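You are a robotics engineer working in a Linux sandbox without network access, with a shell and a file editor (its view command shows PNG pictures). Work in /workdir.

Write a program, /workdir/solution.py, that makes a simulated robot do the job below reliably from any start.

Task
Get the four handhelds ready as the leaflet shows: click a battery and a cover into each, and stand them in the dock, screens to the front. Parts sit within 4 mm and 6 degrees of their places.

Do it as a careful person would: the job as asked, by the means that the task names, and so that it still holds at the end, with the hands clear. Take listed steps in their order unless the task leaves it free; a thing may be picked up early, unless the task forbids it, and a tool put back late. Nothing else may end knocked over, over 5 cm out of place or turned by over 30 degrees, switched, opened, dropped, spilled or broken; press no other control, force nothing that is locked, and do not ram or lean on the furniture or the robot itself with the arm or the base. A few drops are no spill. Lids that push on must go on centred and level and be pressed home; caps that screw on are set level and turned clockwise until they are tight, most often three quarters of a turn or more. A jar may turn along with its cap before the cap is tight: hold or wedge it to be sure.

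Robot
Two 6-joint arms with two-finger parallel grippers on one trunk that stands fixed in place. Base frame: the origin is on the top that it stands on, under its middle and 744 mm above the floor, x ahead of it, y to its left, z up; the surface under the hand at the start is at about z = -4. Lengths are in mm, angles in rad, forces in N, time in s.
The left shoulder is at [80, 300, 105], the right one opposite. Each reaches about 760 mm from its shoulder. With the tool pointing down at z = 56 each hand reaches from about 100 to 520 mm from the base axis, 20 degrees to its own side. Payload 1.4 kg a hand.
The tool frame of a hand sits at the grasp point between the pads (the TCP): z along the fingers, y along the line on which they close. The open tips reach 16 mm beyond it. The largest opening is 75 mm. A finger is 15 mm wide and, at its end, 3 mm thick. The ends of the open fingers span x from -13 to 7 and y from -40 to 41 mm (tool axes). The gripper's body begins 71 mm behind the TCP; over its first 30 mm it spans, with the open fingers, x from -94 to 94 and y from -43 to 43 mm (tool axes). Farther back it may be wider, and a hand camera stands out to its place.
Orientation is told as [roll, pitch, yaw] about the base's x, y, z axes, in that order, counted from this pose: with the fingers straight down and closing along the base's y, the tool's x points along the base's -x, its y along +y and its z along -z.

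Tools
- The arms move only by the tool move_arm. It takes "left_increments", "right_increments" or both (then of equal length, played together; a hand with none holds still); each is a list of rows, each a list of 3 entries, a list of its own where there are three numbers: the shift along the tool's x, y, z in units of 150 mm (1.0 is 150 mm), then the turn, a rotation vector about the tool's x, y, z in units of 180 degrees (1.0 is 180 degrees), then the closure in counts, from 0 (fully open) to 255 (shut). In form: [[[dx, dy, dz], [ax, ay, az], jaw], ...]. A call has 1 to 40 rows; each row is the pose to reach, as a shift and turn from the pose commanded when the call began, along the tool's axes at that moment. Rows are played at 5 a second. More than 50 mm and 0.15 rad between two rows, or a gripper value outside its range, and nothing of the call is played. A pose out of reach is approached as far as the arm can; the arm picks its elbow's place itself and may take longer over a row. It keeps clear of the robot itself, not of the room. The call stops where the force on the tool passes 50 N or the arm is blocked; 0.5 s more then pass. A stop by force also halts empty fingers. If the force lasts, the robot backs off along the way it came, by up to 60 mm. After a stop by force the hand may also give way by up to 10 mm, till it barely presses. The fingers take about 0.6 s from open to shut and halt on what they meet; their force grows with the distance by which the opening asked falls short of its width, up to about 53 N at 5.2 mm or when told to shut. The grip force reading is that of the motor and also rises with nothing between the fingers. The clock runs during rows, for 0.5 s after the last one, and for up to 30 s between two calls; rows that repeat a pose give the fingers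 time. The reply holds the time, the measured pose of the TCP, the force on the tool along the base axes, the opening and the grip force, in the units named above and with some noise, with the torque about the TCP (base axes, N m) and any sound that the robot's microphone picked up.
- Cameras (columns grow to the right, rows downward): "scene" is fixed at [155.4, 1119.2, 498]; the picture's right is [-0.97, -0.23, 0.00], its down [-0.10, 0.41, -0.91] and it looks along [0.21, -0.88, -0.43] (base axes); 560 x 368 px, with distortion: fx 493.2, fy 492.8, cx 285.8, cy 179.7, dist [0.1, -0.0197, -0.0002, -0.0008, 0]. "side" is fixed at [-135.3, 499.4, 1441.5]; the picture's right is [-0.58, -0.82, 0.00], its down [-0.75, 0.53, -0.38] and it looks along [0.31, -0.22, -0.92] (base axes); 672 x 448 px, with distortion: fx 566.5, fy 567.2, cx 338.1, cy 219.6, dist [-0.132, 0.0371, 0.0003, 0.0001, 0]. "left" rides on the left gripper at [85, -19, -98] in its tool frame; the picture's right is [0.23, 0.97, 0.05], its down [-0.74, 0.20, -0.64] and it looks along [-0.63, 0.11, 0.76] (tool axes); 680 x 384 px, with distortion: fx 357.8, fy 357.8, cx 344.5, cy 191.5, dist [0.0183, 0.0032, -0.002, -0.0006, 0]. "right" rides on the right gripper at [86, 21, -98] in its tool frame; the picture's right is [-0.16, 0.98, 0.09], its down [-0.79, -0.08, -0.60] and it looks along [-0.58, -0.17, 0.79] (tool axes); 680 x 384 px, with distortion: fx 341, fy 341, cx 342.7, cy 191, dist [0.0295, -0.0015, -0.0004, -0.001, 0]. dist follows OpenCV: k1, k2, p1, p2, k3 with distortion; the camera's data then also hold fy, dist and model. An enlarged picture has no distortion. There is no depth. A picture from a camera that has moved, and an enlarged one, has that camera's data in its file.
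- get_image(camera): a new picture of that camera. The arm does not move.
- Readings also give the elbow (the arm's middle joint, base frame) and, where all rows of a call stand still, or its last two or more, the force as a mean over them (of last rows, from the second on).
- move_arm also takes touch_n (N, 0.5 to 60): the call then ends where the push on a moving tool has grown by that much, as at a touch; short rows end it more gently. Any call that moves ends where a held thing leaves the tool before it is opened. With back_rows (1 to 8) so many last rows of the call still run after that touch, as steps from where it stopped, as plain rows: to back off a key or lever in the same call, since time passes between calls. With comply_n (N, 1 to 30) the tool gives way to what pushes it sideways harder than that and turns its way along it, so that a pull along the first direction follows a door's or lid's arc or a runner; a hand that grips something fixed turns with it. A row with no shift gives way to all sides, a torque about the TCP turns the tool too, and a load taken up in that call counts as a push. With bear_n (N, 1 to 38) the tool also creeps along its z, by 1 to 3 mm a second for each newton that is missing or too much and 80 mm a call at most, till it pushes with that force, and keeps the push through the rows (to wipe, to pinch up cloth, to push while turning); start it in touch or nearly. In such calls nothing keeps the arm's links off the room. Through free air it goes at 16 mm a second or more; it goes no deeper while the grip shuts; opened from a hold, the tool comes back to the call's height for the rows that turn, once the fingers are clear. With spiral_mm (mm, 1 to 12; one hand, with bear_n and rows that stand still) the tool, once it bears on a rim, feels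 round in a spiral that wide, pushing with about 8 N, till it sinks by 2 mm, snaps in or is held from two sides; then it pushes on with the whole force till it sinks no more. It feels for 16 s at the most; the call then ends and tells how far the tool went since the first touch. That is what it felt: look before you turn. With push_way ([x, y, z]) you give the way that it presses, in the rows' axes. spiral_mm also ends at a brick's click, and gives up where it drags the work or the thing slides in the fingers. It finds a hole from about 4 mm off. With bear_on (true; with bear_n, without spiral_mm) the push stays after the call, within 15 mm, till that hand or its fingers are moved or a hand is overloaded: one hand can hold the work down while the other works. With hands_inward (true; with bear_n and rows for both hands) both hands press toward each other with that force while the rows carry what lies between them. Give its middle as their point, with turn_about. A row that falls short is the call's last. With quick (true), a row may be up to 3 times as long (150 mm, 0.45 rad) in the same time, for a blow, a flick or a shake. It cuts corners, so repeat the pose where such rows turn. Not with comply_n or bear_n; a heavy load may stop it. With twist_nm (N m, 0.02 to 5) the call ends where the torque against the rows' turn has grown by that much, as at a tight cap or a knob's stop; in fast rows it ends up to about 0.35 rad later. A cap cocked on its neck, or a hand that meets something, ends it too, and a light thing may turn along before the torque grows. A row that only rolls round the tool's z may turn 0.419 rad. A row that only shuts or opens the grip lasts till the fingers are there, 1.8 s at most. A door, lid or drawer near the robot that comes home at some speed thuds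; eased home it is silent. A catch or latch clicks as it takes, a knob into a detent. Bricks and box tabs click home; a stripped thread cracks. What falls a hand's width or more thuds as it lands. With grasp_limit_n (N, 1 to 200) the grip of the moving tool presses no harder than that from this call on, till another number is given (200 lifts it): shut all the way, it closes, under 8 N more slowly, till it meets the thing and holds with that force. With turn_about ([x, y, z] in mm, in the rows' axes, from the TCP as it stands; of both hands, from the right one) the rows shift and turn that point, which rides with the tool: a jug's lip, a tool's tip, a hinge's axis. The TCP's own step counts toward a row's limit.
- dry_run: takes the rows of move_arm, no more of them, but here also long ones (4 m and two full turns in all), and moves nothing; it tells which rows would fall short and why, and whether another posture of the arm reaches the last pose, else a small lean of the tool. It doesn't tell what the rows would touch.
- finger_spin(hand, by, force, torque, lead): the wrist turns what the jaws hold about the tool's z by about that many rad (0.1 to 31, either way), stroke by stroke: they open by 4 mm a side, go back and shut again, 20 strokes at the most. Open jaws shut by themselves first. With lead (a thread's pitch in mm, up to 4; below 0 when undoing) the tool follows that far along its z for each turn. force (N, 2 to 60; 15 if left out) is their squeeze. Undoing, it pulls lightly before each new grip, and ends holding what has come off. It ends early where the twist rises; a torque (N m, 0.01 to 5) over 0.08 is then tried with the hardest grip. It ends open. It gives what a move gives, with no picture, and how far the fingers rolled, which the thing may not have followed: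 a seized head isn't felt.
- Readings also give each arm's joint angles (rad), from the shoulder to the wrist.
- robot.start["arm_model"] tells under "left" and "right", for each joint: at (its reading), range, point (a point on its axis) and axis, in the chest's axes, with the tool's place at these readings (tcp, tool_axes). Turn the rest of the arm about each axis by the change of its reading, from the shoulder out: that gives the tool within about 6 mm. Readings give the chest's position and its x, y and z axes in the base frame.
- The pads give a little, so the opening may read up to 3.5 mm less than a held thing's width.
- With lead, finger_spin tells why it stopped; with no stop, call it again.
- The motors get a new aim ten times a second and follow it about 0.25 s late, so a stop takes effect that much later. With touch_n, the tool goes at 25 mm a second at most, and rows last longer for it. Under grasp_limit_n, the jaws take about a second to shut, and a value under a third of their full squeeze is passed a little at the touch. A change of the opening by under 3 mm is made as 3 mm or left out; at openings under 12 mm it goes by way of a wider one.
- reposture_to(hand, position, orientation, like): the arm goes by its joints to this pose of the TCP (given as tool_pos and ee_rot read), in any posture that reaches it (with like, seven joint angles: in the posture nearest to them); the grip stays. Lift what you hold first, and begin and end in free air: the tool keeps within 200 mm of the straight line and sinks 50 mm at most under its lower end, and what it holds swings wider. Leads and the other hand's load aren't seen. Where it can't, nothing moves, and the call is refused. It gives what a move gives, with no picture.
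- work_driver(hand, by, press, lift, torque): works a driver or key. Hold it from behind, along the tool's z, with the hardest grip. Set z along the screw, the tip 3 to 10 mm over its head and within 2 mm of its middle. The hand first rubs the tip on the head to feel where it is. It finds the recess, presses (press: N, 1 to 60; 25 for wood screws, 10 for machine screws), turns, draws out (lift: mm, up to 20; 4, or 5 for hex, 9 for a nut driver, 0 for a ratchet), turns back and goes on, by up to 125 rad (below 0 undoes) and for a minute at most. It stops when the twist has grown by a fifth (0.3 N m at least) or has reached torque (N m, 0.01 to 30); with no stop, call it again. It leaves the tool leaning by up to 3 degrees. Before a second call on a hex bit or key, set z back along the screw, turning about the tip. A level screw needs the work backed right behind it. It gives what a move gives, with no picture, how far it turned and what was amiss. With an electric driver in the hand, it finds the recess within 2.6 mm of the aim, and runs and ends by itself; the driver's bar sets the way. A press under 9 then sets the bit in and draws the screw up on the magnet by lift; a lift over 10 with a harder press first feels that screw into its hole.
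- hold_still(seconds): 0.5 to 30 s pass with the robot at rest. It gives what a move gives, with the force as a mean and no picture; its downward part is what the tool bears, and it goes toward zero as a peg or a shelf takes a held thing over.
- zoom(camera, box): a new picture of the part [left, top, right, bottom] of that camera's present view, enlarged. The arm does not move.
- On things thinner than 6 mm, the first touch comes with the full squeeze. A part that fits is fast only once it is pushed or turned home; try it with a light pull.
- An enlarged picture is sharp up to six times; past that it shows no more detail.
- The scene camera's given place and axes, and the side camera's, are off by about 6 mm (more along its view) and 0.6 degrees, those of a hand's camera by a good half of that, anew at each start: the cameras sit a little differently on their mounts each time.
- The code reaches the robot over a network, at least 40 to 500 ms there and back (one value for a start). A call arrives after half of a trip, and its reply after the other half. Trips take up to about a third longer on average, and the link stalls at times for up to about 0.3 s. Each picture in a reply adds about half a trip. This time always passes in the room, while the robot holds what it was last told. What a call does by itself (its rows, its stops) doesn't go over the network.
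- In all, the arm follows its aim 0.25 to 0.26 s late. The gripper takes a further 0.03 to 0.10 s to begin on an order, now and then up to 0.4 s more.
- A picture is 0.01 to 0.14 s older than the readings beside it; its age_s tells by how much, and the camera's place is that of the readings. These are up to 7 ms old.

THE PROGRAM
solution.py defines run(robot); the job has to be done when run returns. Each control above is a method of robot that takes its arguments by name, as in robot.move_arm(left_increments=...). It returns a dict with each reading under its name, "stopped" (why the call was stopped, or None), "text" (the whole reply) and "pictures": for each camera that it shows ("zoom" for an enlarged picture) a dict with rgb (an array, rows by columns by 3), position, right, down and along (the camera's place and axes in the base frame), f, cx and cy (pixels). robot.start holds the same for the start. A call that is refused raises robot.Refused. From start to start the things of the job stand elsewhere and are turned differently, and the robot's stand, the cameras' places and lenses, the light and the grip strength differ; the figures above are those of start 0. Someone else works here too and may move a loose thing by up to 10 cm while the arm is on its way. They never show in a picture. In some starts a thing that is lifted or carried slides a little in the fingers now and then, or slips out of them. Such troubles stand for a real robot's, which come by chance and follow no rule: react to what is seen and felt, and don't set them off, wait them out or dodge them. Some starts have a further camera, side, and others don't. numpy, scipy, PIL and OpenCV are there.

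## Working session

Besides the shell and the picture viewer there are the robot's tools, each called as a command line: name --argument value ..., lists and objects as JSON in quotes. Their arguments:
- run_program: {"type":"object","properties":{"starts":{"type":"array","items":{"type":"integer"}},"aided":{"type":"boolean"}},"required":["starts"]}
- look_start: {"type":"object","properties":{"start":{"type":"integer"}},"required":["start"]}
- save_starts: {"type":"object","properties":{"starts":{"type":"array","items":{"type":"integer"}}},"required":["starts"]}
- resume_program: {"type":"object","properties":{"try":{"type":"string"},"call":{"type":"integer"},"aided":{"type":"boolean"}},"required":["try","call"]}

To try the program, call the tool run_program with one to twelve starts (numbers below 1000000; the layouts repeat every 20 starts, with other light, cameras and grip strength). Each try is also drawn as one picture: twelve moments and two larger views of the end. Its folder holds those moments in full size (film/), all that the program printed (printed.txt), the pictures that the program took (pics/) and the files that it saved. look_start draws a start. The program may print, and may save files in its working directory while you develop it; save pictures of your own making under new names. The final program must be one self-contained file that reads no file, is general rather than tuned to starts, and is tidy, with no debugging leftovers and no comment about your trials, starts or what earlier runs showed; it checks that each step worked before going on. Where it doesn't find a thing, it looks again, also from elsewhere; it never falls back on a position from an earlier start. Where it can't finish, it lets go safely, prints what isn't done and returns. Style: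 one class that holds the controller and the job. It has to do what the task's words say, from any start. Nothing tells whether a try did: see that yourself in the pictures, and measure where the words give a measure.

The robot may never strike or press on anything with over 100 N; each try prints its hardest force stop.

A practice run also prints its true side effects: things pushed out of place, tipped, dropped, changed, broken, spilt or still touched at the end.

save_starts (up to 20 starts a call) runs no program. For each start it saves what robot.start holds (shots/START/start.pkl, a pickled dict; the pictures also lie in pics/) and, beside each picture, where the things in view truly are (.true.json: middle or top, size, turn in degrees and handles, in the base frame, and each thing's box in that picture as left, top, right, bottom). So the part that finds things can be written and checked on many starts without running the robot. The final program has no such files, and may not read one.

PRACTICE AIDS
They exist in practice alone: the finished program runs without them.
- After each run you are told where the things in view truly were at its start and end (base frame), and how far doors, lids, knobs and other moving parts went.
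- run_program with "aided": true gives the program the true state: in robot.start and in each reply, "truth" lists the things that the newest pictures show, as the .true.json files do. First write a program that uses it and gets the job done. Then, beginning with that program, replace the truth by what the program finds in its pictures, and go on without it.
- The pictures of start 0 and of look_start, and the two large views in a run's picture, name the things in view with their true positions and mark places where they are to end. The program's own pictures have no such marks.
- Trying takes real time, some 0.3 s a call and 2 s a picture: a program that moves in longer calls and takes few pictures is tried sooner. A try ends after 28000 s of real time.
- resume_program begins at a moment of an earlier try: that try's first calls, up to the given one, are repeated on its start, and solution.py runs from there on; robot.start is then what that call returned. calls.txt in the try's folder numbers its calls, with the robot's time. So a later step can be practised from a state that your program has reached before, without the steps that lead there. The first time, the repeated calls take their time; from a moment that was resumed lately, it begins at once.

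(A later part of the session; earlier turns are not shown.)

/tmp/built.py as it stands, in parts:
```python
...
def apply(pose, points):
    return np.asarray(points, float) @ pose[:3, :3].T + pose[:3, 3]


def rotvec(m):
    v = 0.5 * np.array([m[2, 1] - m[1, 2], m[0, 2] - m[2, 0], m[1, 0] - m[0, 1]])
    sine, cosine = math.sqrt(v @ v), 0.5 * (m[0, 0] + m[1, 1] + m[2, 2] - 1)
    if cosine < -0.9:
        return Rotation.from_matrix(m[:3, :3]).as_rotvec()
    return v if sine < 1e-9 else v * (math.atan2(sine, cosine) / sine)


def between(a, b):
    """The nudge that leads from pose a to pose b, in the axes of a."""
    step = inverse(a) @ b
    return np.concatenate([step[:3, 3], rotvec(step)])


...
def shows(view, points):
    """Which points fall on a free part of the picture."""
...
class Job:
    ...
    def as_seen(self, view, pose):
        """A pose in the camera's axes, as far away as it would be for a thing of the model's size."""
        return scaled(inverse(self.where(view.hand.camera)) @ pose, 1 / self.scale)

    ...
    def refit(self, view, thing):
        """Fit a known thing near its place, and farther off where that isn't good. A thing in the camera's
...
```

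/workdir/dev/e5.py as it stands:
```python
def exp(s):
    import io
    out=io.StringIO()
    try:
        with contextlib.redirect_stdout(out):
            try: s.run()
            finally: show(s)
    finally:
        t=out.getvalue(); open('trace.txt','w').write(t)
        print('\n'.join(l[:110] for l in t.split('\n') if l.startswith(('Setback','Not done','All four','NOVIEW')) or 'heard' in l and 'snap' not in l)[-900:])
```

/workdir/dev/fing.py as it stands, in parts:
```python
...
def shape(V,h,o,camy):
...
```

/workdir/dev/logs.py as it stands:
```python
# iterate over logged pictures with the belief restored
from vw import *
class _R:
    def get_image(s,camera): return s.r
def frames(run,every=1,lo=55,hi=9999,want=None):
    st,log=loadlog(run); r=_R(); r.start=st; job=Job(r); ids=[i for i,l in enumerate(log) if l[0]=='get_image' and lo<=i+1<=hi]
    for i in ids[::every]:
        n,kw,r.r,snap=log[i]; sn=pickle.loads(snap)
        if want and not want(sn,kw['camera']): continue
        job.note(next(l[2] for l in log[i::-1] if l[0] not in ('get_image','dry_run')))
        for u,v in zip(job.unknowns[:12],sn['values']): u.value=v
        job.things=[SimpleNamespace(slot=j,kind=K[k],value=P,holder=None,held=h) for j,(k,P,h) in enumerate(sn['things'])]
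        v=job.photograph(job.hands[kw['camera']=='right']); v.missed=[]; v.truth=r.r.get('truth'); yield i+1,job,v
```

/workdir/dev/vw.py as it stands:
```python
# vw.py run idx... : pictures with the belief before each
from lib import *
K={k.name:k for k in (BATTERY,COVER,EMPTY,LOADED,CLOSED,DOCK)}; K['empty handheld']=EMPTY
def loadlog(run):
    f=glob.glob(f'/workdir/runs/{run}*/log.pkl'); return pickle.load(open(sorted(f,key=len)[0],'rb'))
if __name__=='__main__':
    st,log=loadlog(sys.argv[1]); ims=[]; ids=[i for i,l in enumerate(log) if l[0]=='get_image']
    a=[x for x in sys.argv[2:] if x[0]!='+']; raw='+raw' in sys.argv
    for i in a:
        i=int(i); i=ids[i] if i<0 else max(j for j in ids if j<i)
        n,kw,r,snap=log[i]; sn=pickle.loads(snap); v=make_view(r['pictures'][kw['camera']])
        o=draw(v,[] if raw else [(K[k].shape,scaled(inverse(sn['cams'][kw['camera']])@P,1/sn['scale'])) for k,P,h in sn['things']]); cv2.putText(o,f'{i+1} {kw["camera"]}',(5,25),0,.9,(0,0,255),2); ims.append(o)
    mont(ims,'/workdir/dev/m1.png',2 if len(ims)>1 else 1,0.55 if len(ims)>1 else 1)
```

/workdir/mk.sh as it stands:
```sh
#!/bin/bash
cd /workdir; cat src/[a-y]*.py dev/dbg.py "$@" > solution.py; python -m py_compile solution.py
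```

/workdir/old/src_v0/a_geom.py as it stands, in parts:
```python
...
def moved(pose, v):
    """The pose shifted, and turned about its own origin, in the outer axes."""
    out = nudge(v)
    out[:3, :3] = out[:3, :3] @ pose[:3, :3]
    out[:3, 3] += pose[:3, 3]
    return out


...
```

run_program --starts '[100,104]'

```text
start 100: the program ran to its end; ended at 953 s after 649 calls; force stops 0; side effects: none; picture: runs/021_start100/film.png
truly, at the start (base frame, mm): charging dock middle [443.0, 43.0, 26.0], turned -95.0 degrees; handheld middle [278.0, 182.0, 11.0], turned 84.0 degrees; handheld middle [276.0, 92.0, 11.0], turned 85.0 degrees; handheld middle [268.0, -6.0, 11.0], turned -100.0 degrees; handheld middle [263.0, -76.0, 11.0], turned 82.0 degrees; battery middle [258.0, 391.0, 7.0], turned 77.0 degrees; battery cover middle [220.0, -215.0, 5.0], turned -12.0 degrees; battery middle [256.0, 322.0, 7.0], turned 117.0 degrees; battery cover middle [209.0, -297.0, 5.0], turned 93.0 degrees; battery middle [340.0, 391.0, 7.0], turned -99.0 degrees; battery cover middle [322.0, -212.0, 5.0], turned 169.0 degrees; battery middle [365.0, 321.0, 7.0], turned -134.0 degrees; battery cover middle [302.0, -300.0, 5.0], turned 8.0 degrees; battery tray middle [309.0, 359.0, 1.0], turned -94.0 degrees; cover tray middle [258.0, -249.0, 1.0], turned -97.0 degrees; folded orange t-shirt middle [521.0, -509.0, 56.0], turned -95.0 degrees
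truly, at the end (base frame, mm): charging dock middle [443.0, 43.0, 26.0], turned -95.0 degrees; handheld middle [444.0, -82.0, 94.0], turned 85.0 degrees; handheld middle [451.0, 0.0, 94.0], turned 85.0 degrees; handheld middle [458.0, 83.0, 94.0], turned 85.0 degrees; handheld middle [465.0, 165.0, 94.0], turned 85.0 degrees; battery middle [455.0, -83.0, 92.0], turned 85.0 degrees; battery cover middle [474.0, 81.0, 91.0], turned 85.0 degrees; battery middle [462.0, -1.0, 92.0], turned 85.0 degrees; battery cover middle [467.0, -1.0, 91.0], turned 85.0 degrees; battery middle [475.0, 165.0, 92.0], turned 85.0 degrees; battery cover middle [460.0, -83.0, 91.0], turned 85.0 degrees; battery middle [469.0, 82.0, 92.0], turned 85.0 degrees; battery cover middle [480.0, 164.0, 91.0], turned 85.0 degrees; battery tray middle [309.0, 358.0, 1.0], turned -94.0 degrees; cover tray middle [258.0, -249.0, 1.0], turned -97.0 degrees; teal t-shirt middle [239.0, -502.0, 36.0], its own corners (two of the hem, then the upper outer ends) [[230.0, -467.0, 2.0], [214.0, -489.0, 2.0], [250.0, -577.0, 1.0], [181.0, -397.0, 1.0]], the middle of its top edge [273.0, -451.0, 3.0], 19% lying open
Setback: a battery is no longer at its place.
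Setback: a handheld with battery is no longer at its place.
Setback: a cover is no longer at its place.
Setback: a handheld with battery is no longer at its place.
Setback: a dock is no longer at its place.
Setback: a handheld didn't go into its pocket.
All four handhelds stand in the dock.

start 104: the program ran to its end; ended at 820 s after 541 calls; force stops 0; side effects: none; picture: runs/021_start104/film.png
truly, at the start (base frame, mm): charging dock middle [470.0, -53.0, 23.0], turned -98.0 degrees; handheld middle [291.0, 94.0, 8.0], turned 89.0 degrees; handheld middle [282.0, 25.0, 8.0], turned 85.0 degrees; handheld middle [274.0, -53.0, 8.0], turned 84.0 degrees; handheld middle [265.0, -130.0, 8.0], turned 84.0 degrees; battery middle [284.0, 330.0, 4.0], turned 82.0 degrees; battery cover middle [241.0, -269.0, 3.0], turned 91.0 degrees; battery middle [252.0, 266.0, 4.0], turned -38.0 degrees; battery cover middle [218.0, -338.0, 3.0], turned 68.0 degrees; battery middle [365.0, 310.0, 4.0], turned 36.0 degrees; battery cover middle [326.0, -284.0, 3.0], turned 106.0 degrees; battery middle [336.0, 241.0, 4.0], turned -46.0 degrees; battery cover middle [313.0, -359.0, 3.0], turned -83.0 degrees; battery tray middle [312.0, 287.0, -2.0], turned -106.0 degrees; cover tray middle [277.0, -308.0, -2.0], turned -101.0 degrees; leaflet middle [626.0, 421.0, 125.0], turned -88.0 degrees
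truly, at the end (base frame, mm): charging dock middle [470.0, -53.0, 23.0], turned -98.0 degrees; handheld middle [465.0, -177.0, 92.0], turned 82.0 degrees; handheld middle [476.0, -95.0, 92.0], turned 82.0 degrees; handheld middle [487.0, -13.0, 92.0], turned 82.0 degrees; handheld middle [498.0, 69.0, 92.0], turned 82.0 degrees; battery middle [497.0, -15.0, 89.0], turned 82.0 degrees; battery cover middle [503.0, -15.0, 88.0], turned 82.0 degrees; battery middle [486.0, -96.0, 89.0], turned 82.0 degrees; battery cover middle [480.0, -180.0, 88.0], turned -97.0 degrees; battery middle [475.0, -179.0, 89.0], turned 82.0 degrees; battery cover middle [514.0, 67.0, 88.0], turned 82.0 degrees; battery middle [509.0, 68.0, 89.0], turned 81.0 degrees; battery cover middle [492.0, -97.0, 88.0], turned -97.0 degrees; cover tray middle [277.0, -304.0, -2.0], turned -102.0 degrees; battery tray middle [313.0, 284.0, -2.0], turned -106.0 degrees; teal t-shirt middle [247.0, -576.0, 33.0], its own corners (two of the hem, then the upper outer ends) [[239.0, -540.0, -1.0], [222.0, -562.0, -1.0], [257.0, -650.0, -2.0], [191.0, -470.0, -2.0]], the middle of its top edge [281.0, -525.0, 1.0], 19% lying open
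All four handhelds stand in the dock.
```

View /workdir/runs/021_start100/film.png

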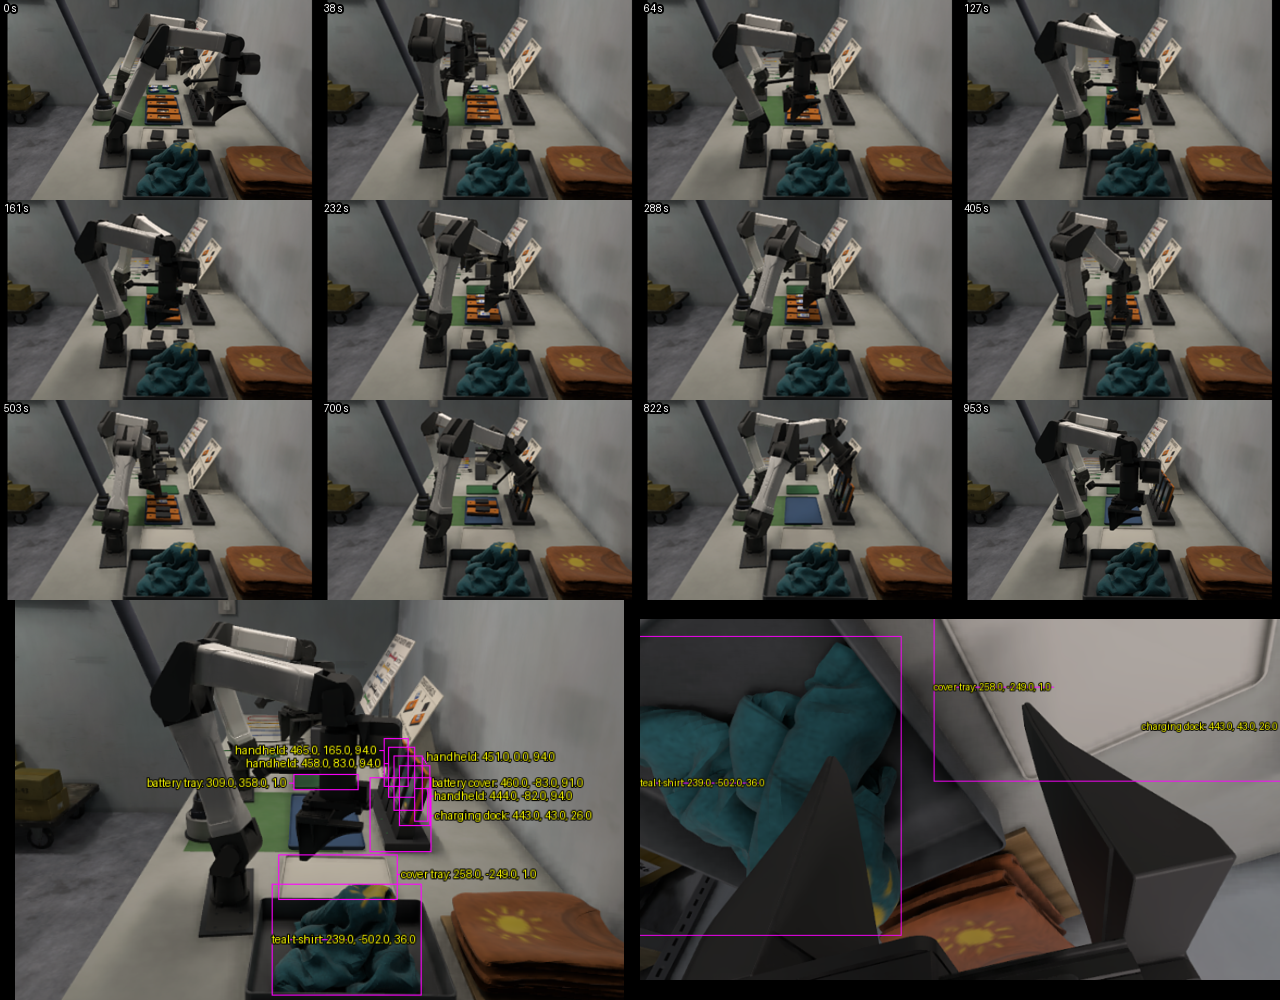

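```bash
cd /workdir && cp solution.py old/solution_021.py && ls runs/021_start100 && ls runs/021_start100/pics | wc -l && sed -n '60,66p' runs/021_start100/calls.txt | cut -c1-300; du -sh runs; df -h . | tail -1; ./mk.sh dev/e5.py
```

```text
calls.txt
film
film.png
pics
printed.txt
solution.py
346
60 100.7 s move_arm
61 101.8 s move_arm
62 102.0 s get_image
63 103.5 s move_arm
64 105.1 s move_arm
65 106.8 s move_arm
66 107.8 s dry_run
3.9G	runs
/dev/vda        252G  5.8G   76G   8% /
```

run_program --starts '[100,50,52,54]' --aided true

```text
start 100: the program ran to its end; ended at 905 s after 635 calls; force stops 0; side effects: none; picture: runs/022_start100/film.png
truly, at the start (base frame, mm): charging dock middle [443.0, 43.0, 26.0], turned -95.0 degrees; handheld middle [278.0, 182.0, 11.0], turned 84.0 degrees; handheld middle [276.0, 92.0, 11.0], turned 85.0 degrees; handheld middle [268.0, -6.0, 11.0], turned -100.0 degrees; handheld middle [263.0, -76.0, 11.0], turned 82.0 degrees; battery middle [258.0, 391.0, 7.0], turned 77.0 degrees; battery cover middle [220.0, -215.0, 5.0], turned -12.0 degrees; battery middle [256.0, 322.0, 7.0], turned 117.0 degrees; battery cover middle [209.0, -297.0, 5.0], turned 93.0 degrees; battery middle [340.0, 391.0, 7.0], turned -99.0 degrees; battery cover middle [322.0, -212.0, 5.0], turned 169.0 degrees; battery middle [365.0, 321.0, 7.0], turned -134.0 degrees; battery cover middle [302.0, -300.0, 5.0], turned 8.0 degrees; battery tray middle [309.0, 359.0, 1.0], turned -94.0 degrees; cover tray middle [258.0, -249.0, 1.0], turned -97.0 degrees; folded orange t-shirt middle [521.0, -509.0, 56.0], turned -95.0 degrees
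truly, at the end (base frame, mm): charging dock middle [443.0, 43.0, 26.0], turned -95.0 degrees; handheld middle [444.0, -82.0, 94.0], turned 85.0 degrees; handheld middle [451.0, 1.0, 94.0], turned 85.0 degrees; handheld middle [457.0, 83.0, 94.0], turned 85.0 degrees; handheld middle [465.0, 166.0, 94.0], turned 85.0 degrees; battery middle [462.0, 0.0, 92.0], turned 85.0 degrees; battery cover middle [473.0, 82.0, 91.0], turned 85.0 degrees; battery middle [455.0, -83.0, 92.0], turned 85.0 degrees; battery cover middle [481.0, 165.0, 91.0], turned 85.0 degrees; battery middle [467.0, 82.0, 92.0], turned 85.0 degrees; battery cover middle [460.0, -83.0, 91.0], turned 85.0 degrees; battery middle [476.0, 165.0, 92.0], turned 85.0 degrees; battery cover middle [467.0, -1.0, 91.0], turned -95.0 degrees; battery tray middle [310.0, 359.0, 1.0], turned -94.0 degrees; cover tray middle [258.0, -249.0, 1.0], turned -97.0 degrees; teal t-shirt middle [239.0, -502.0, 36.0], its own corners (two of the hem, then the upper outer ends) [[230.0, -467.0, 2.0], [214.0, -489.0, 2.0], [250.0, -577.0, 1.0], [181.0, -397.0, 1.0]], the middle of its top edge [273.0, -451.0, 3.0], 19% lying open
Setback: a handheld with battery is no longer at its place.
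Setback: a handheld with battery is no longer at its place.
Setback: a handheld with battery is no longer at its place.
Setback: a cover is no longer at its place.
All four handhelds stand in the dock.

start 50: the program ran to its end; ended at 798 s after 565 calls; force stops 0; side effects: none; picture: runs/022_start50/film.png
truly, at the start (base frame, mm): charging dock middle [471.0, 98.0, 27.0], turned -85.0 degrees; handheld middle [280.0, 226.0, 12.0], turned 95.0 degrees; handheld middle [270.0, 152.0, 12.0], turned 94.0 degrees; handheld middle [286.0, 66.0, 12.0], turned -93.0 degrees; handheld middle [269.0, -37.0, 12.0], turned 90.0 degrees; battery middle [273.0, 466.0, 8.0], turned 130.0 degrees; battery cover middle [243.0, -168.0, 7.0], turned -72.0 degrees; battery middle [253.0, 385.0, 8.0], turned 12.0 degrees; battery cover middle [258.0, -239.0, 7.0], turned -165.0 degrees; battery middle [356.0, 460.0, 8.0], turned -134.0 degrees; battery cover middle [334.0, -169.0, 7.0], turned 126.0 degrees; battery middle [351.0, 379.0, 8.0], turned -47.0 degrees; battery cover middle [352.0, -250.0, 7.0], turned -116.0 degrees; cover tray middle [300.0, -206.0, 3.0], turned -86.0 degrees; battery tray middle [306.0, 426.0, 3.0], turned -93.0 degrees; teal t-shirt middle [285.0, -453.0, 38.0], its own corners (two of the hem, then the upper outer ends) [[274.0, -418.0, 3.0], [260.0, -441.0, 3.0], [301.0, -526.0, 3.0], [221.0, -351.0, 3.0]], the middle of its top edge [315.0, -399.0, 5.0], 19% lying open
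truly, at the end (base frame, mm): charging dock middle [471.0, 98.0, 27.0], turned -85.0 degrees; handheld middle [479.0, 138.0, 91.0], turned 95.0 degrees; handheld middle [486.0, 60.0, 91.0], turned 95.0 degrees; handheld middle [471.0, 217.0, 91.0], turned 95.0 degrees; handheld middle [493.0, -19.0, 91.0], turned 95.0 degrees; battery middle [497.0, 61.0, 89.0], turned 95.0 degrees; battery cover middle [494.0, 140.0, 88.0], turned -85.0 degrees; battery middle [489.0, 139.0, 89.0], turned 95.0 degrees; battery cover middle [501.0, 61.0, 88.0], turned 95.0 degrees; battery middle [503.0, -18.0, 89.0], turned 95.0 degrees; battery cover middle [486.0, 218.0, 88.0], turned -85.0 degrees; battery middle [481.0, 217.0, 89.0], turned 95.0 degrees; battery cover middle [508.0, -17.0, 88.0], turned -85.0 degrees; teal t-shirt middle [285.0, -453.0, 38.0], its own corners (two of the hem, then the upper outer ends) [[274.0, -418.0, 3.0], [260.0, -441.0, 3.0], [301.0, -526.0, 3.0], [221.0, -351.0, 3.0]], the middle of its top edge [315.0, -399.0, 5.0], 19% lying open; returns basket middle [280.0, -447.0, 19.0], turned -92.0 degrees; battery tray middle [306.0, 426.0, 3.0], turned -93.0 degrees
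Setback: a dock is no longer at its place.
All four handhelds stand in the dock.

start 52: the program ran to its end; ended at 734 s after 521 calls; force stops 0; side effects: none; picture: runs/022_start52/film.png
truly, at the start (base frame, mm): charging dock middle [459.0, 13.0, 26.0], turned -105.0 degrees; handheld middle [242.0, 168.0, 12.0], turned 78.0 degrees; handheld middle [242.0, 72.0, 12.0], turned 70.0 degrees; handheld middle [242.0, -22.0, 12.0], turned -87.0 degrees; handheld middle [241.0, -117.0, 12.0], turned 96.0 degrees; battery middle [249.0, 391.0, 10.0], turned -124.0 degrees; battery cover middle [223.0, -241.0, 7.0], turned -176.0 degrees; battery middle [264.0, 298.0, 7.0], turned -86.0 degrees; battery cover middle [230.0, -315.0, 7.0], turned 83.0 degrees; battery middle [345.0, 375.0, 7.0], turned -96.0 degrees; battery cover middle [325.0, -235.0, 7.0], turned 149.0 degrees; battery middle [324.0, 305.0, 7.0], turned 6.0 degrees; battery cover middle [313.0, -325.0, 7.0], turned 72.0 degrees; battery tray middle [298.0, 336.0, 2.0], turned -97.0 degrees; cover tray middle [270.0, -277.0, 3.0], turned -96.0 degrees; leaflet middle [555.0, 458.0, 131.0], turned -102.0 degrees
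truly, at the end (base frame, mm): charging dock middle [459.0, 13.0, 26.0], turned -105.0 degrees; handheld middle [437.0, -105.0, 92.0], turned 75.0 degrees; handheld middle [479.0, 49.0, 92.0], turned 75.0 degrees; handheld middle [459.0, -29.0, 92.0], turned 75.0 degrees; handheld middle [501.0, 126.0, 92.0], turned 75.0 degrees; battery middle [511.0, 123.0, 90.0], turned 75.0 degrees; battery cover middle [516.0, 122.0, 88.0], turned 75.0 degrees; battery middle [447.0, -108.0, 90.0], turned 75.0 degrees; battery cover middle [452.0, -109.0, 89.0], turned 75.0 degrees; battery middle [469.0, -31.0, 90.0], turned 75.0 degrees; battery cover middle [493.0, 45.0, 89.0], turned -105.0 degrees; battery middle [488.0, 46.0, 90.0], turned 75.0 degrees; battery cover middle [474.0, -33.0, 88.0], turned -105.0 degrees; battery tray middle [298.0, 336.0, 2.0], turned -97.0 degrees; cover tray middle [270.0, -277.0, 3.0], turned -95.0 degrees; teal t-shirt middle [253.0, -533.0, 37.0], its own corners (two of the hem, then the upper outer ends) [[243.0, -498.0, 3.0], [228.0, -520.0, 3.0], [266.0, -607.0, 2.0], [193.0, -429.0, 2.0]], the middle of its top edge [285.0, -481.0, 4.0], 19% lying open
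All four handhelds stand in the dock.

start 54: the program ran to its end; ended at 1653 s after 872 calls; force stops 0; side effects: none; picture: runs/022_start54/film.png
truly, at the start (base frame, mm): charging dock middle [451.0, 0.0, 30.0], turned -94.0 degrees; handheld middle [278.0, 131.0, 14.0], turned -103.0 degrees; handheld middle [276.0, 47.0, 14.0], turned 89.0 degrees; handheld middle [270.0, -28.0, 14.0], turned 92.0 degrees; handheld middle [273.0, -122.0, 14.0], turned 89.0 degrees; battery middle [234.0, 352.0, 10.0], turned 102.0 degrees; battery cover middle [261.0, -242.0, 9.0], turned 92.0 degrees; battery middle [271.0, 268.0, 10.0], turned 99.0 degrees; battery cover middle [249.0, -322.0, 9.0], turned -82.0 degrees; battery middle [324.0, 360.0, 10.0], turned 96.0 degrees; battery cover middle [361.0, -257.0, 9.0], turned -115.0 degrees; battery middle [338.0, 294.0, 10.0], turned 103.0 degrees; battery cover middle [339.0, -334.0, 9.0], turned 155.0 degrees; cover tray middle [299.0, -290.0, 5.0], turned -100.0 degrees; battery tray middle [292.0, 321.0, 4.0], turned -72.0 degrees; leaflet middle [590.0, 426.0, 136.0], turned -91.0 degrees
truly, at the end (base frame, mm): charging dock middle [478.0, 123.0, 30.0], turned -78.0 degrees; handheld middle [516.0, 1.0, 99.0], turned 102.0 degrees; handheld middle [155.0, 88.0, 26.0], turned 124.0 degrees; handheld middle [463.0, 249.0, 99.0], turned 102.0 degrees; handheld middle [481.0, 167.0, 99.0], turned 102.0 degrees; battery middle [474.0, 252.0, 97.0], turned 102.0 degrees; battery cover middle [497.0, 170.0, 95.0], turned 102.0 degrees; battery middle [153.0, 88.0, 15.0], turned 124.0 degrees; battery cover middle [401.0, 34.0, 5.0], turned -31.0 degrees; battery middle [491.0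, 169.0, 97.0], turned 102.0 degrees; battery cover middle [479.0, 253.0, 95.0], turned -78.0 degrees; battery middle [527.0, 4.0, 97.0], turned 102.0 degrees; battery cover middle [532.0, 5.0, 95.0], turned 102.0 degrees; battery tray middle [285.0, 335.0, 4.0], turned -66.0 degrees; cover tray middle [297.0, -288.0, 5.0], turned -100.0 degrees; teal t-shirt middle [277.0, -553.0, 39.0], its own corners (two of the hem, then the upper outer ends) [[266.0, -518.0, 5.0], [252.0, -541.0, 5.0], [293.0, -627.0, 4.0], [213.0, -452.0, 4.0]], the middle of its top edge [308.0, -500.0, 6.0], 19% lying open
Setback: a dock is no longer at its place.
Setback: a handheld didn't go into its pocket.
Setback: a dock is no longer at its place.
Setback: a handheld didn't go into its pocket.
Setback: a dock is no longer at its place.
Setback: a handheld with cover has moved.
Setback: a handheld with cover is no longer at its place.
Setback: a handheld can't be found.
Not done: 1 of the handhelds have no battery; 1 of the handhelds have no cover; 2 of the handhelds aren't in t
```

```bash
cd /workdir/dev && export OMP_NUM_THREADS=1 OPENBLAS_NUM_THREADS=1 && sed -n '/PICK . coveH/,$p' ../runs/022_start54/trace.txt | cut -c1-140 | head -90; cat > moved.py <<'E'
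# moved.py run name : true pose changes of a single thing
from vw import *
st,log=loadlog(sys.argv[1]); last=None
for i,l in enumerate(log):
    for t in l[2].get('truth') or []:
        if t['name']==sys.argv[2] and (last is None or np.abs(np.r_[t['centre'],t['yaw']]-last).max()>1): last=np.r_[t['centre'],t['yaw']]; print(i+1,l[0],last)
E
python moved.py 022_start54 "charging dock"; python moved.py 022_start54 "battery tray"
```

```text
#335 t548 PICK R coveH[290, -33, 16] g(-90,0,y5)
#347 t571 HAND_OVER coveH[292, -33, 60] [395, -71, 253, 75] g(90,-35,y36)
#365 t604 STAND coveH[394, -74, 239] 0
#384 t636 PICK L coveH[301, 129, 16] g(90,0,y-5)
#395 t655 HAND_OVER coveH[302, 127, 61] [320, -116, 168, 177] g(90,-35,y36)
   #408 slid [ 0.4  0.4 -1.7  0.6 -0.   0.5]
   #409 slid [-0.2 -0.7  1.5 -0.4  0.2 -0.1]
#411 t688 STAND coveH[321, -113, 159] 3
#427 t713 PICK R coveH[292, -126, 16] g(-90,0,y5)
#438 t732 HAND_OVER coveH[294, -125, 60] [352, -95, 214, 14] g(90,-35,y36)
#455 t763 STAND coveH[348, -95, 199] 1
#474 t793 PICK L coveH[286, 43, 16] g(-90,0,y5)
#485 t812 HAND_OVER coveH[290, 42, 62] [308, -7, 280, -75] g(90,-35,y36)
   #488 slid [-0.2 -1.7 -0.1 -0.2  0.5  0.2]
#503 t846 STAND coveH[311, -8, 262] 2
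Setback: a dock is no longer at its place.
#510 t863 LAY_DOWN coveH[482, -51, 162] [154, 30, 24, 60]
#520 t882 SEARCH
   #528 discover dock[467, -5, 2] lean 0 score 0.85
#528 t906 PICK R coveH[152, 31, 22] g(90,-20,y36)
#540 t930 STAND coveH[156, 30, 64] 2
Setback: a handheld didn't go into its pocket.
#558 t958 STAND coveH[482, -46, 161] 0
   #562 r F [ -3.  -21.6   1.6] z 217.8 op 53.0
   #563 slid [-0.   0.1 -1.6  2.   0.2  0.1]
Setback: a dock is no longer at its place.
#566 t972 LAY_DOWN coveH[476, 111, 165] [142, -90, 24, 90]
#576 t992 SEARCH
   #579 missed coveH[480, 36, 101]
   #594 missed coveH[469, -133, 102]
   #611 r F [  0.4 -31.    0.4] z 149.8 op 73.7
   #622 discover dock[493, 117, 2] lean 0 score 0.71
   #625 discover coveH[481, 244, 102] lean 102 score 0.89
   #635 discover coveH[532, -5, 102] lean 102 score 0.80
#635 t1144 PICK L coveH[132, -85, 24] g(90,-20,y36)
#648 t1167 STAND coveH[136, -87, 69] 2
   #660 l F [-2.9 -1.4  9.2] z 162.9 op 53.2
   #662 l F [-8.8  5.9  5.5] z 135.5 op 53.0
Setback: a handheld didn't go into its pocket.
#664 t1196 STAND coveH[519, 77, 151] 2
Setback: a dock is no longer at its place.
#672 t1212 LAY_DOWN coveH[526, 79, 163] [166, 90, 24, 120]
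Setback: a handheld with cover has moved.
#682 t1232 SEARCH
   #726 discover dock[496, 117, 2] lean 0 score 0.82
#726 t1350 PICK L coveH[172, 86, 26] g(90,-20,y48)
Setback: a handheld with cover is no longer at its place.
#731 t1359 SEARCH
   #818 discover dock[493, 107, 2] lean 0 score 0.79
Setback: a handheld can't be found.
Not done: 1 of the handhelds have no battery; 1 of the handhelds have no cover; 2 of the handhelds aren't in the dock.
    dock [497.5 117.2   4.2] -78.7 2.4
    handheld with cover [499.6 160.8 102.1] 101.2 102.6
    handheld with cover [483.1 244.  101.6] 100.9 102.7
    handheld with cover [528.4 -17.3  99.6] 101.3 102.0
1 dry_run [451.   0.  30. -94.]
562 move_arm [466.  30.  48. -88.]
563 get_image [478.  26.  30. -84.]
611 move_arm [478. 123.  33. -78.]
614 move_arm [478. 123.  30. -78.]
1 dry_run [292. 321.   4. -72.]
611 move_arm [285. 335.   4. -66.]
```

```bash
cd /workdir/dev && export OMP_NUM_THREADS=1 OPENBLAS_NUM_THREADS=1 && cat > fr.py <<'E'
# fr.py run kind lo hi : refit with the current code
from logs import *
for i,job,v in frames(sys.argv[1],1,int(sys.argv[3]),int(sys.argv[4])):
    for t in job.things:
        if sys.argv[2] in t.kind.name and (sys.argv[2]==t.kind.name or ' ' in sys.argv[2]):
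            g=job.as_seen(v,t.value); f=job.refit(v,t)
            if f.amount>10: print(i,v.hand.name[0],t.held or '',t.value[:2,3].round(),'score %.2f amount %.0f shows %.2f'%(f.score,f.amount,shows(v,apply(g,t.kind.shape.point)).mean()),(between(g,f.pose)*[1,1,1,57,57,57]).round(1),(np.sqrt(np.diag(f.noise))*[1,1,1,57,57,57]).round(1))
E
python fr.py 022_start54 dock 366 558;  python vw.py 022_start54 510 528 547 557
```

```text
371 r  [472.  -6.] score 0.73 amount 226 shows 0.66 [ 1.4  2.1  1.  -0.4 -0.1 -0.3] [0.3 0.3 0.5 0.2 0.2 0.1]
374 r  [472.  -6.] score 0.73 amount 219 shows 0.65 [ 0.2 -0.6  0.2 -0.7 -0.1 -0.1] [0.3 0.3 0.5 0.2 0.2 0.1]
377 r  [472.  -6.] score 0.74 amount 219 shows 0.65 [ 0.2 -0.3  0.4 -0.5 -0.1 -0.1] [0.3 0.3 0.5 0.2 0.2 0.1]
379 r  [472.  -6.] score 0.71 amount 219 shows 0.65 [ 0.4 -0.4  0.6 -0.5 -0.1 -0.1] [0.3 0.3 0.5 0.2 0.2 0.1]
381 r  [472.  -6.] score 0.71 amount 219 shows 0.65 [ 0.4 -0.4  0.7 -0.5 -0.1 -0.1] [0.3 0.3 0.5 0.2 0.2 0.1]
384 r  [472.  -6.] score 0.72 amount 219 shows 0.65 [ 0.4 -0.3  0.5 -0.4 -0.  -0.1] [0.3 0.3 0.5 0.2 0.2 0.1]
389 l  [472.  -6.] score 0.93 amount 102 shows 0.36 [ 1.6 -1.1  0.1 -0.  -0.2 -0.4] [0.1 0.4 0.2 0.2 0.1 0.2]
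392 l  [472.  -7.] score 1.00 amount 40 shows 0.16 [ 0.2 -2.8  0.  -0.2 -0.2 -0.5] [1.5 4.2 4.1 2.8 1.1 1.5]
417 l  [472.  -6.] score 0.92 amount 204 shows 0.56 [ 0.3  0.2 -0.8 -0.6 -0.3 -0.2] [0.2 0.4 0.5 0.1 0.2 0.1]
420 l  [472.  -6.] score 0.93 amount 178 shows 0.56 [ 0.3  0.5 -0.5 -0.4 -0.3 -0.2] [0.2 0.4 0.5 0.2 0.2 0.1]
422 l  [472.  -6.] score 0.88 amount 173 shows 0.56 [ 0.4  0.6 -0.6 -0.4 -0.3 -0.2] [0.2 0.4 0.5 0.2 0.2 0.1]
424 l  [472.  -6.] score 0.86 amount 173 shows 0.55 [ 0.3  0.4 -0.4 -0.4 -0.3 -0.2] [0.2 0.4 0.5 0.2 0.2 0.1]
427 l  [472.  -6.] score 0.88 amount 176 shows 0.56 [ 0.2  0.5 -0.5 -0.3 -0.2 -0.2] [0.2 0.4 0.5 0.2 0.2 0.1]
432 r  [471.  -6.] score 0.83 amount 100 shows 0.36 [-0.8 -1.5 -0.7  0.   0.   0.4] [0.1 0.4 0.3 0.3 0.1 0.2]
435 r  [471.  -6.] score 0.93 amount 66 shows 0.20 [ 1.6  0.8 -0.2  0.1 -0.  -0.1] [0.2 0.8 0.6 0.2 0.2 0.2]
441 r  [472.  -6.] score 0.76 amount 17 shows 0.88 [ 2.   1.5  1.3 -0.   0.2  0.2] [1.1 5.5 6.8 3.7 0.9 1.1]
452 r  [471.  -6.] score 0.81 amount 40 shows 0.81 [ 1.6  2.8 -3.2  0.2  0.  -0.6] [0.3 1.9 3.8 0.7 0.8 0.3]
461 r  [471.  -6.] score 0.72 amount 233 shows 0.96 [ 1.3  0.6  0.4 -0.3 -0.1  0. ] [0.1 0.2 0.3 0.2 0.1 0.1]
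464 r  [469.  -6.] score 0.74 amount 210 shows 0.93 [ 0.5  0.1  0.7 -0.4  0.   0. ] [0.1 0.2 0.3 0.2 0.1 0.1]
467 r  [467.  -6.] score 0.74 amount 211 shows 0.94 [ 0.3 -0.2  0.8 -0.4 -0.   0. ] [0.1 0.2 0.3 0.2 0.1 0.1]
469 r  [465.  -6.] score 0.71 amount 210 shows 0.93 [ 0.3 -0.2  0.7 -0.4  0.   0. ] [0.1 0.2 0.3 0.2 0.1 0.1]
471 r  [464.  -6.] score 0.70 amount 210 shows 0.92 [ 0.2 -0.2  0.6 -0.4 -0.   0. ] [0.1 0.2 0.3 0.2 0.1 0.1]
474 r  [462.  -6.] score 0.72 amount 217 shows 0.96 [ 0.2 -0.2  0.6 -0.4 -0.1  0. ] [0.1 0.2 0.3 0.2 0.1 0.1]
479 l  [461.  -6.] score 0.91 amount 93 shows 0.38 [ 1.1 -0.2  1.3 -0.  -0.2 -0. ] [0.1 0.5 0.3 0.3 0.1 0.2]
481 l  [464.  -6.] score 0.98 amount 60 shows 0.19 [ 0.2 -3.1 -2.9 -2.9  0.3  0.1] [0.4 1.  1.1 1.1 0.4 0.6]
488 l  [464.  -6.] score 0.87 amount 165 shows 0.61 [-1.2 -2.4  0.6 -0.3  0.2  0.6] [0.3 0.6 0.6 0.3 0.2 0.2]
500 l  [465.  -6.] score 0.87 amount 155 shows 0.62 [-2.6 -2.9 -0.1 -0.   0.5  0.5] [0.4 0.7 0.7 0.3 0.2 0.2]
509 l  [466.  -6.] score 0.71 amount 114 shows 0.62 [ 2.8  4.2 -2.   5.6 -0.8  0.2] [1.6 0.2 2.2 0.4 0.4 0.1]
546 l  [467.  -5.] score 0.77 amount 143 shows 0.68 [ 1.5 -1.3  0.4  0.8 -0.4 -0.3] [0.2 0.3 0.4 0.4 0.3 0.2]
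549 l  [466.  -5.] score 0.79 amount 136 shows 0.66 [-0.  -0.3  0.2 -0.1 -0.1 -0.2] [0.2 0.4 0.5 0.4 0.3 0.2]
551 l  [466.  -5.] score 0.78 amount 137 shows 0.67 [-0.  -0.3  0.3 -0.1 -0.1 -0.2] [0.2 0.4 0.5 0.4 0.3 0.2]
555 l  [465.  -5.] score 0.79 amount 136 shows 0.66 [ 0.  -0.3  0.3 -0.  -0.1 -0.1] [0.2 0.4 0.5 0.4 0.3 0.2]
557 l  [465.  -5.] score 0.81 amount 142 shows 0.73 [ 0.1  2.   2.5  5.5 -0.2 -0.2] [0.2 0.4 0.7 0.4 0.3 0.2]
```

View /workdir/dev/m1.png

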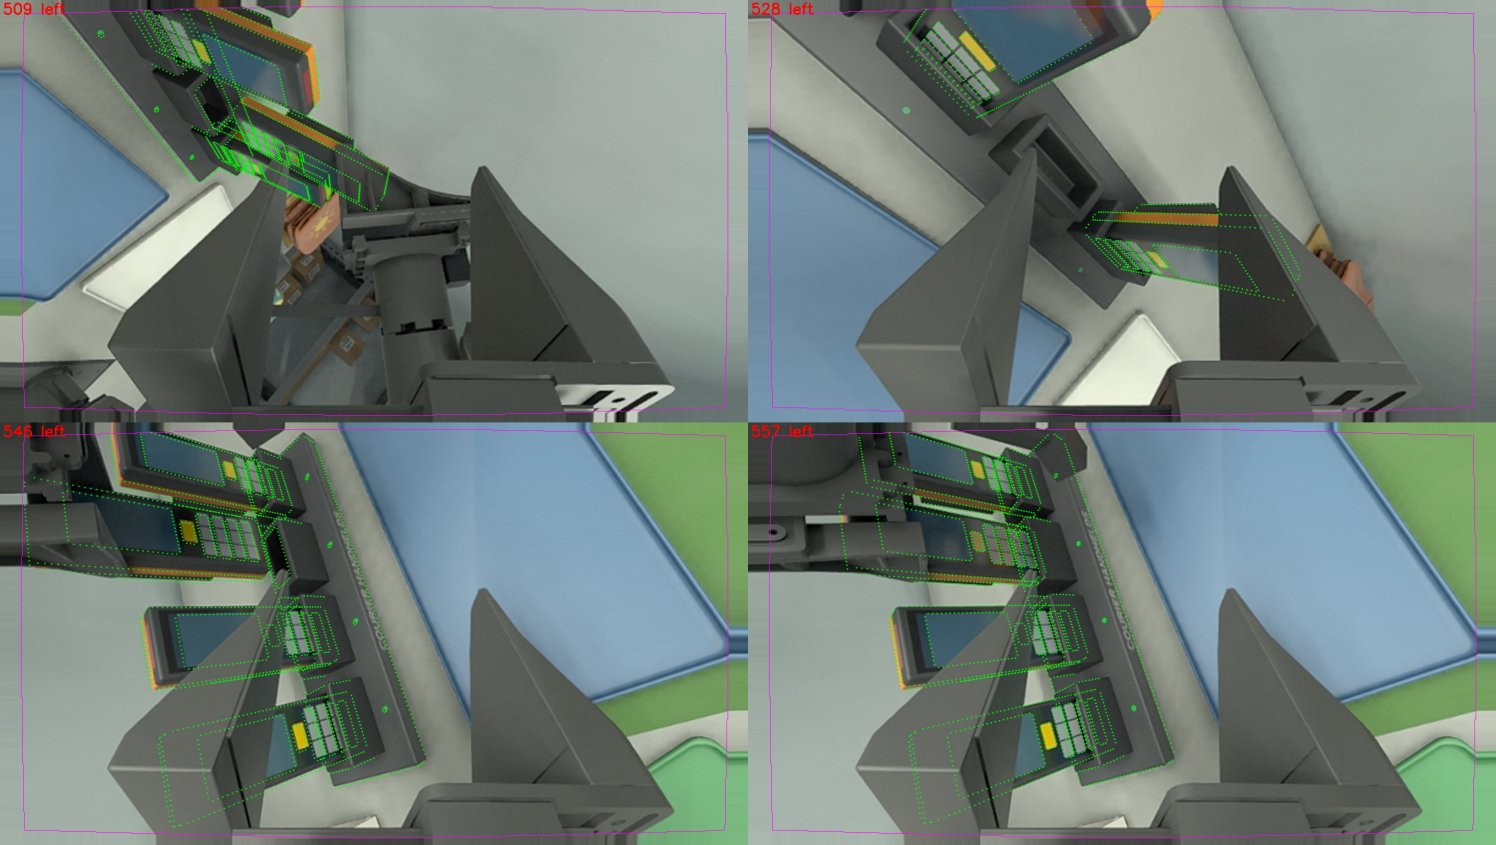

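```bash
cd /workdir/dev && export OMP_NUM_THREADS=1 OPENBLAS_NUM_THREADS=1 && python - <<'E'
from vw import *
st,log=loadlog('022_start54')
for i in (60,200,371,384,427,461,467,474,481,509):
    j=max(k for k in range(i) if log[k][3]); v=pickle.loads(log[j][3])['values']
    print(j+1,v[0].round(4),v[1],'L',v[2][:3,3],np.degrees(rotvec(v[2])),np.degrees(v[3]),'R',v[7][:3,3],np.degrees(rotvec(v[7])),np.degrees(v[8]))
E
grep -B3 -A3 Setback ../runs/022_start100/trace.txt | cut -c1-140;  grep -B3 -A3 Setback ../runs/022_start50/trace.txt | cut -c1-140
```

```text
59 [0.99] [3.12] L [ 57.71 298.28  -1.81] [ 0.39 -0.83 -0.14] [ 0.    0.12 -0.06 -5.18 -1.16  0.53] R [  85.98 -301.5    -3.03] [-0.34 -0.95 -0.89] [-0.02  0.55  0.35  2.06 -0.65 -2.28]
194 [0.99] [4.29] L [ 56.16 298.85  -0.46] [ 0.4  -0.94 -0.23] [ 0.01  0.34  0.14 -5.51 -1.15  0.5 ] R [  83.53 -302.14   -3.03] [-0.37 -0.87 -0.95] [-0.03  0.49  0.01  2.37 -0.7  -2.35]
371 [0.99] [4.9] L [ 62.2  298.96  -0.04] [ 0.23 -0.88 -0.23] [ 0.01  0.38  0.13 -5.55 -1.01  0.5 ] R [  90.66 -301.67   -1.85] [-0.24 -1.   -0.88] [-0.02  0.66  0.26  2.12 -0.74 -2.32]
384 [0.99] [5.07] L [ 62.06 298.81  -0.14] [ 0.22 -0.89 -0.23] [ 0.01  0.39  0.09 -5.5  -1.02  0.48] R [  90.33 -301.75   -1.63] [-0.24 -1.02 -0.89] [-0.02  0.66  0.29  2.08 -0.75 -2.36]
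427 [0.99] [5.18] L [ 61.56 298.63   0.21] [ 0.22 -0.85 -0.2 ] [ 0.01  0.3   0.24 -5.59 -0.96  0.47] R [  89.48 -301.37   -1.83] [-0.19 -1.   -0.93] [-0.03  0.73  0.21  2.15 -0.72 -2.34]
461 [0.99] [5.41] L [ 60.61 298.61   0.2 ] [ 0.2  -0.84 -0.2 ] [ 0.01  0.3   0.21 -5.55 -0.94  0.46] R [  88.55 -301.29   -1.6 ] [-0.22 -1.01 -0.93] [-0.03  0.69  0.22  2.16 -0.75 -2.36]
467 [0.99] [5.51] L [ 56.87 298.83   0.2 ] [ 0.2  -0.84 -0.2 ] [ 0.01  0.3   0.2  -5.54 -0.95  0.46] R [  84.81 -301.05   -1.37] [-0.21 -1.02 -0.93] [-0.03  0.69  0.24  2.16 -0.75 -2.36]
474 [0.99] [5.56] L [ 52.55 299.07   0.2 ] [ 0.19 -0.84 -0.23] [ 0.01  0.3   0.2  -5.54 -0.94  0.46] R [  80.19 -300.81   -1.25] [-0.22 -1.02 -0.96] [-0.03  0.68  0.25  2.16 -0.75 -2.37]
481 [0.99] [5.5] L [ 54.1  298.8    0.17] [ 0.19 -0.84 -0.24] [ 0.01  0.31  0.2  -5.54 -0.95  0.46] R [  81.59 -301.13   -1.27] [-0.23 -1.01 -0.97] [-0.03  0.67  0.24  2.16 -0.75 -2.37]
509 [0.99] [5.62] L [ 56.59 298.86   0.2 ] [ 0.23 -0.9  -0.24] [ 0.01  0.27  0.2  -5.49 -1.    0.47] R [  84.12 -301.23   -1.49] [-0.23 -1.03 -0.95] [-0.03  0.66  0.25  2.19 -0.77 -2.35]
   #210 r F [2.1 3.1 8.9] z 19.6 op 46.2
#213 t306 PICK R cove[310, -298, 8] g(-90,0,y5)
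#224 t322 INSERT cove[313, -299, 54] battH[267, -73, 14]  0
Setback: a handheld with battery is no longer at its place.
#227 t326 INSERT cove[266, -71, 67] battH[272, -3, 13]  0
Setback: a handheld with battery is no longer at its place.
#230 t334 INSERT cove[273, -6, 65] battH[279, 96, 14]  1
#249 t353 SEARCH
   #257 discover battH[267, -73, 13] lean 0 score 0.90
--
   #335 r F [ 1.3 -1.5 20.8] z 49.3 op 14.2 heard: snap
#338 t475 PICK R cove[217, -295, 8] g(-90,-10,y5)
#348 t489 INSERT cove[217, -295, 55] battH[268, -72, 15]  0
Setback: a handheld with battery is no longer at its place.
#351 t492 LAY_DOWN cove[271, -72, 69] [142, 90, 5, 90]
#359 t503 SEARCH
   #362 discover battH[268, -73, 14] lean 0 score 1.00
--
#402 t565 INSERT cove[144, 91, 53] battH[273, -74, 18]  0
   #405 held not seen by left [(0.53, 66), (0.65, 65), (0.77, 61)]
#417 t582 PRESS cove[268, -74, 33] battH[268, -74, 15] 
Setback: a cover is no longer at its place.
#422 t592 SEARCH
   #425 missed battH[268, -74, 15]
   #425 discover coveH[268, -74, 15] lean 0 score 0.99
#465 t624 PICK L coveH[273, 225, 15] g(-90,0,y5)
#477 t641 HAND_OVER coveH[275, 225, 62] [326, 52, 228, 171] g(90,-20,y36)
#494 t667 STAND coveH[327, 52, 213] 1
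Setback: a dock is no longer at its place.
#500 t678 LAY_DOWN coveH[478, 136, 162] [282, 65, 25, -94]
#511 t698 SEARCH
   #536 discover dock[469, 97, 1] lean 0 score 0.75
```

```bash
cd /workdir/dev && export OMP_NUM_THREADS=1 OPENBLAS_NUM_THREADS=1 && python fr.py 022_start100 "handheld with battery" 226 230;  python fr.py 022_start100 "handheld with battery" 350 351; python fr.py 022_start100 cover 404 422; python vw.py 022_start100 227 230 351 422
```

```text
227 r  [272.  -3.] score 1.00 amount 151 shows 0.55 [ 0.3 -0.2 -0.4 -0.2  0.   0. ] [0.3 0.4 0.6 0.2 0.3 0.1]
227 r  [267. -73.] score 1.00 amount 13 shows 0.72 [-0.5 -0.6 -0.8  0.3 -0.6 -0.3] [0.9 0.9 2.2 3.2 2.5 1.2]
227 r  [279.  96.] score 1.00 amount 30 shows 0.15 [-3.4  3.5  4.7  2.1 -1.   1.2] [1.8 1.9 2.6 0.7 1.  0.7]
230 r  [281. 185.] score 1.00 amount 64 shows 0.30 [ 1.1  1.1  0.2 -0.1 -0.2 -0.2] [1.6 0.9 1.2 0.3 0.3 0.4]
230 r  [278.  96.] score 0.98 amount 205 shows 0.72 [ 1.   0.4 -0.  -0.4  0.  -0.4] [0.3 0.2 0.3 0.2 0.2 0.2]
405 l left [274. -75.] score 0.77 amount 61 shows 0.67 [-2.2  1.1  3.3 -0.5  4.6 -3.5] [0.4 0.4 0.4 0.3 1.1 1. ]
409 l left [272. -73.] score 0.83 amount 66 shows 0.67 [ 0.   0.4  1.4  1.   0.5 -0.6] [0.1 0.4 0.3 0.2 0.4 0.3]
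412 l left [270. -74.] score 0.86 amount 65 shows 0.66 [ 0.4  3.6  3.3  1.9 -0.3  0.2] [0.3 0.4 0.3 0.2 0.7 0.7]
414 l left [269. -74.] score 0.81 amount 64 shows 0.66 [ 0.7  7.8  7.   3.8 -0.   0.1] [0.3 0.3 0.3 0.2 0.6 0.6]
417 l  [268. -73.] score 0.94 amount 89 shows 1.00 [-0.7 -0.1 -5.8 -0.3  0.  -1.4] [0.1 0.2 0.3 0.2 0.5 0.2]
422 r  [268. -74.] score 0.75 amount 88 shows 0.91 [-4.3  4.  14.1  2.6  0.   0.6] [0.3 0.3 0.6 0.8 0.6 0.3]
```

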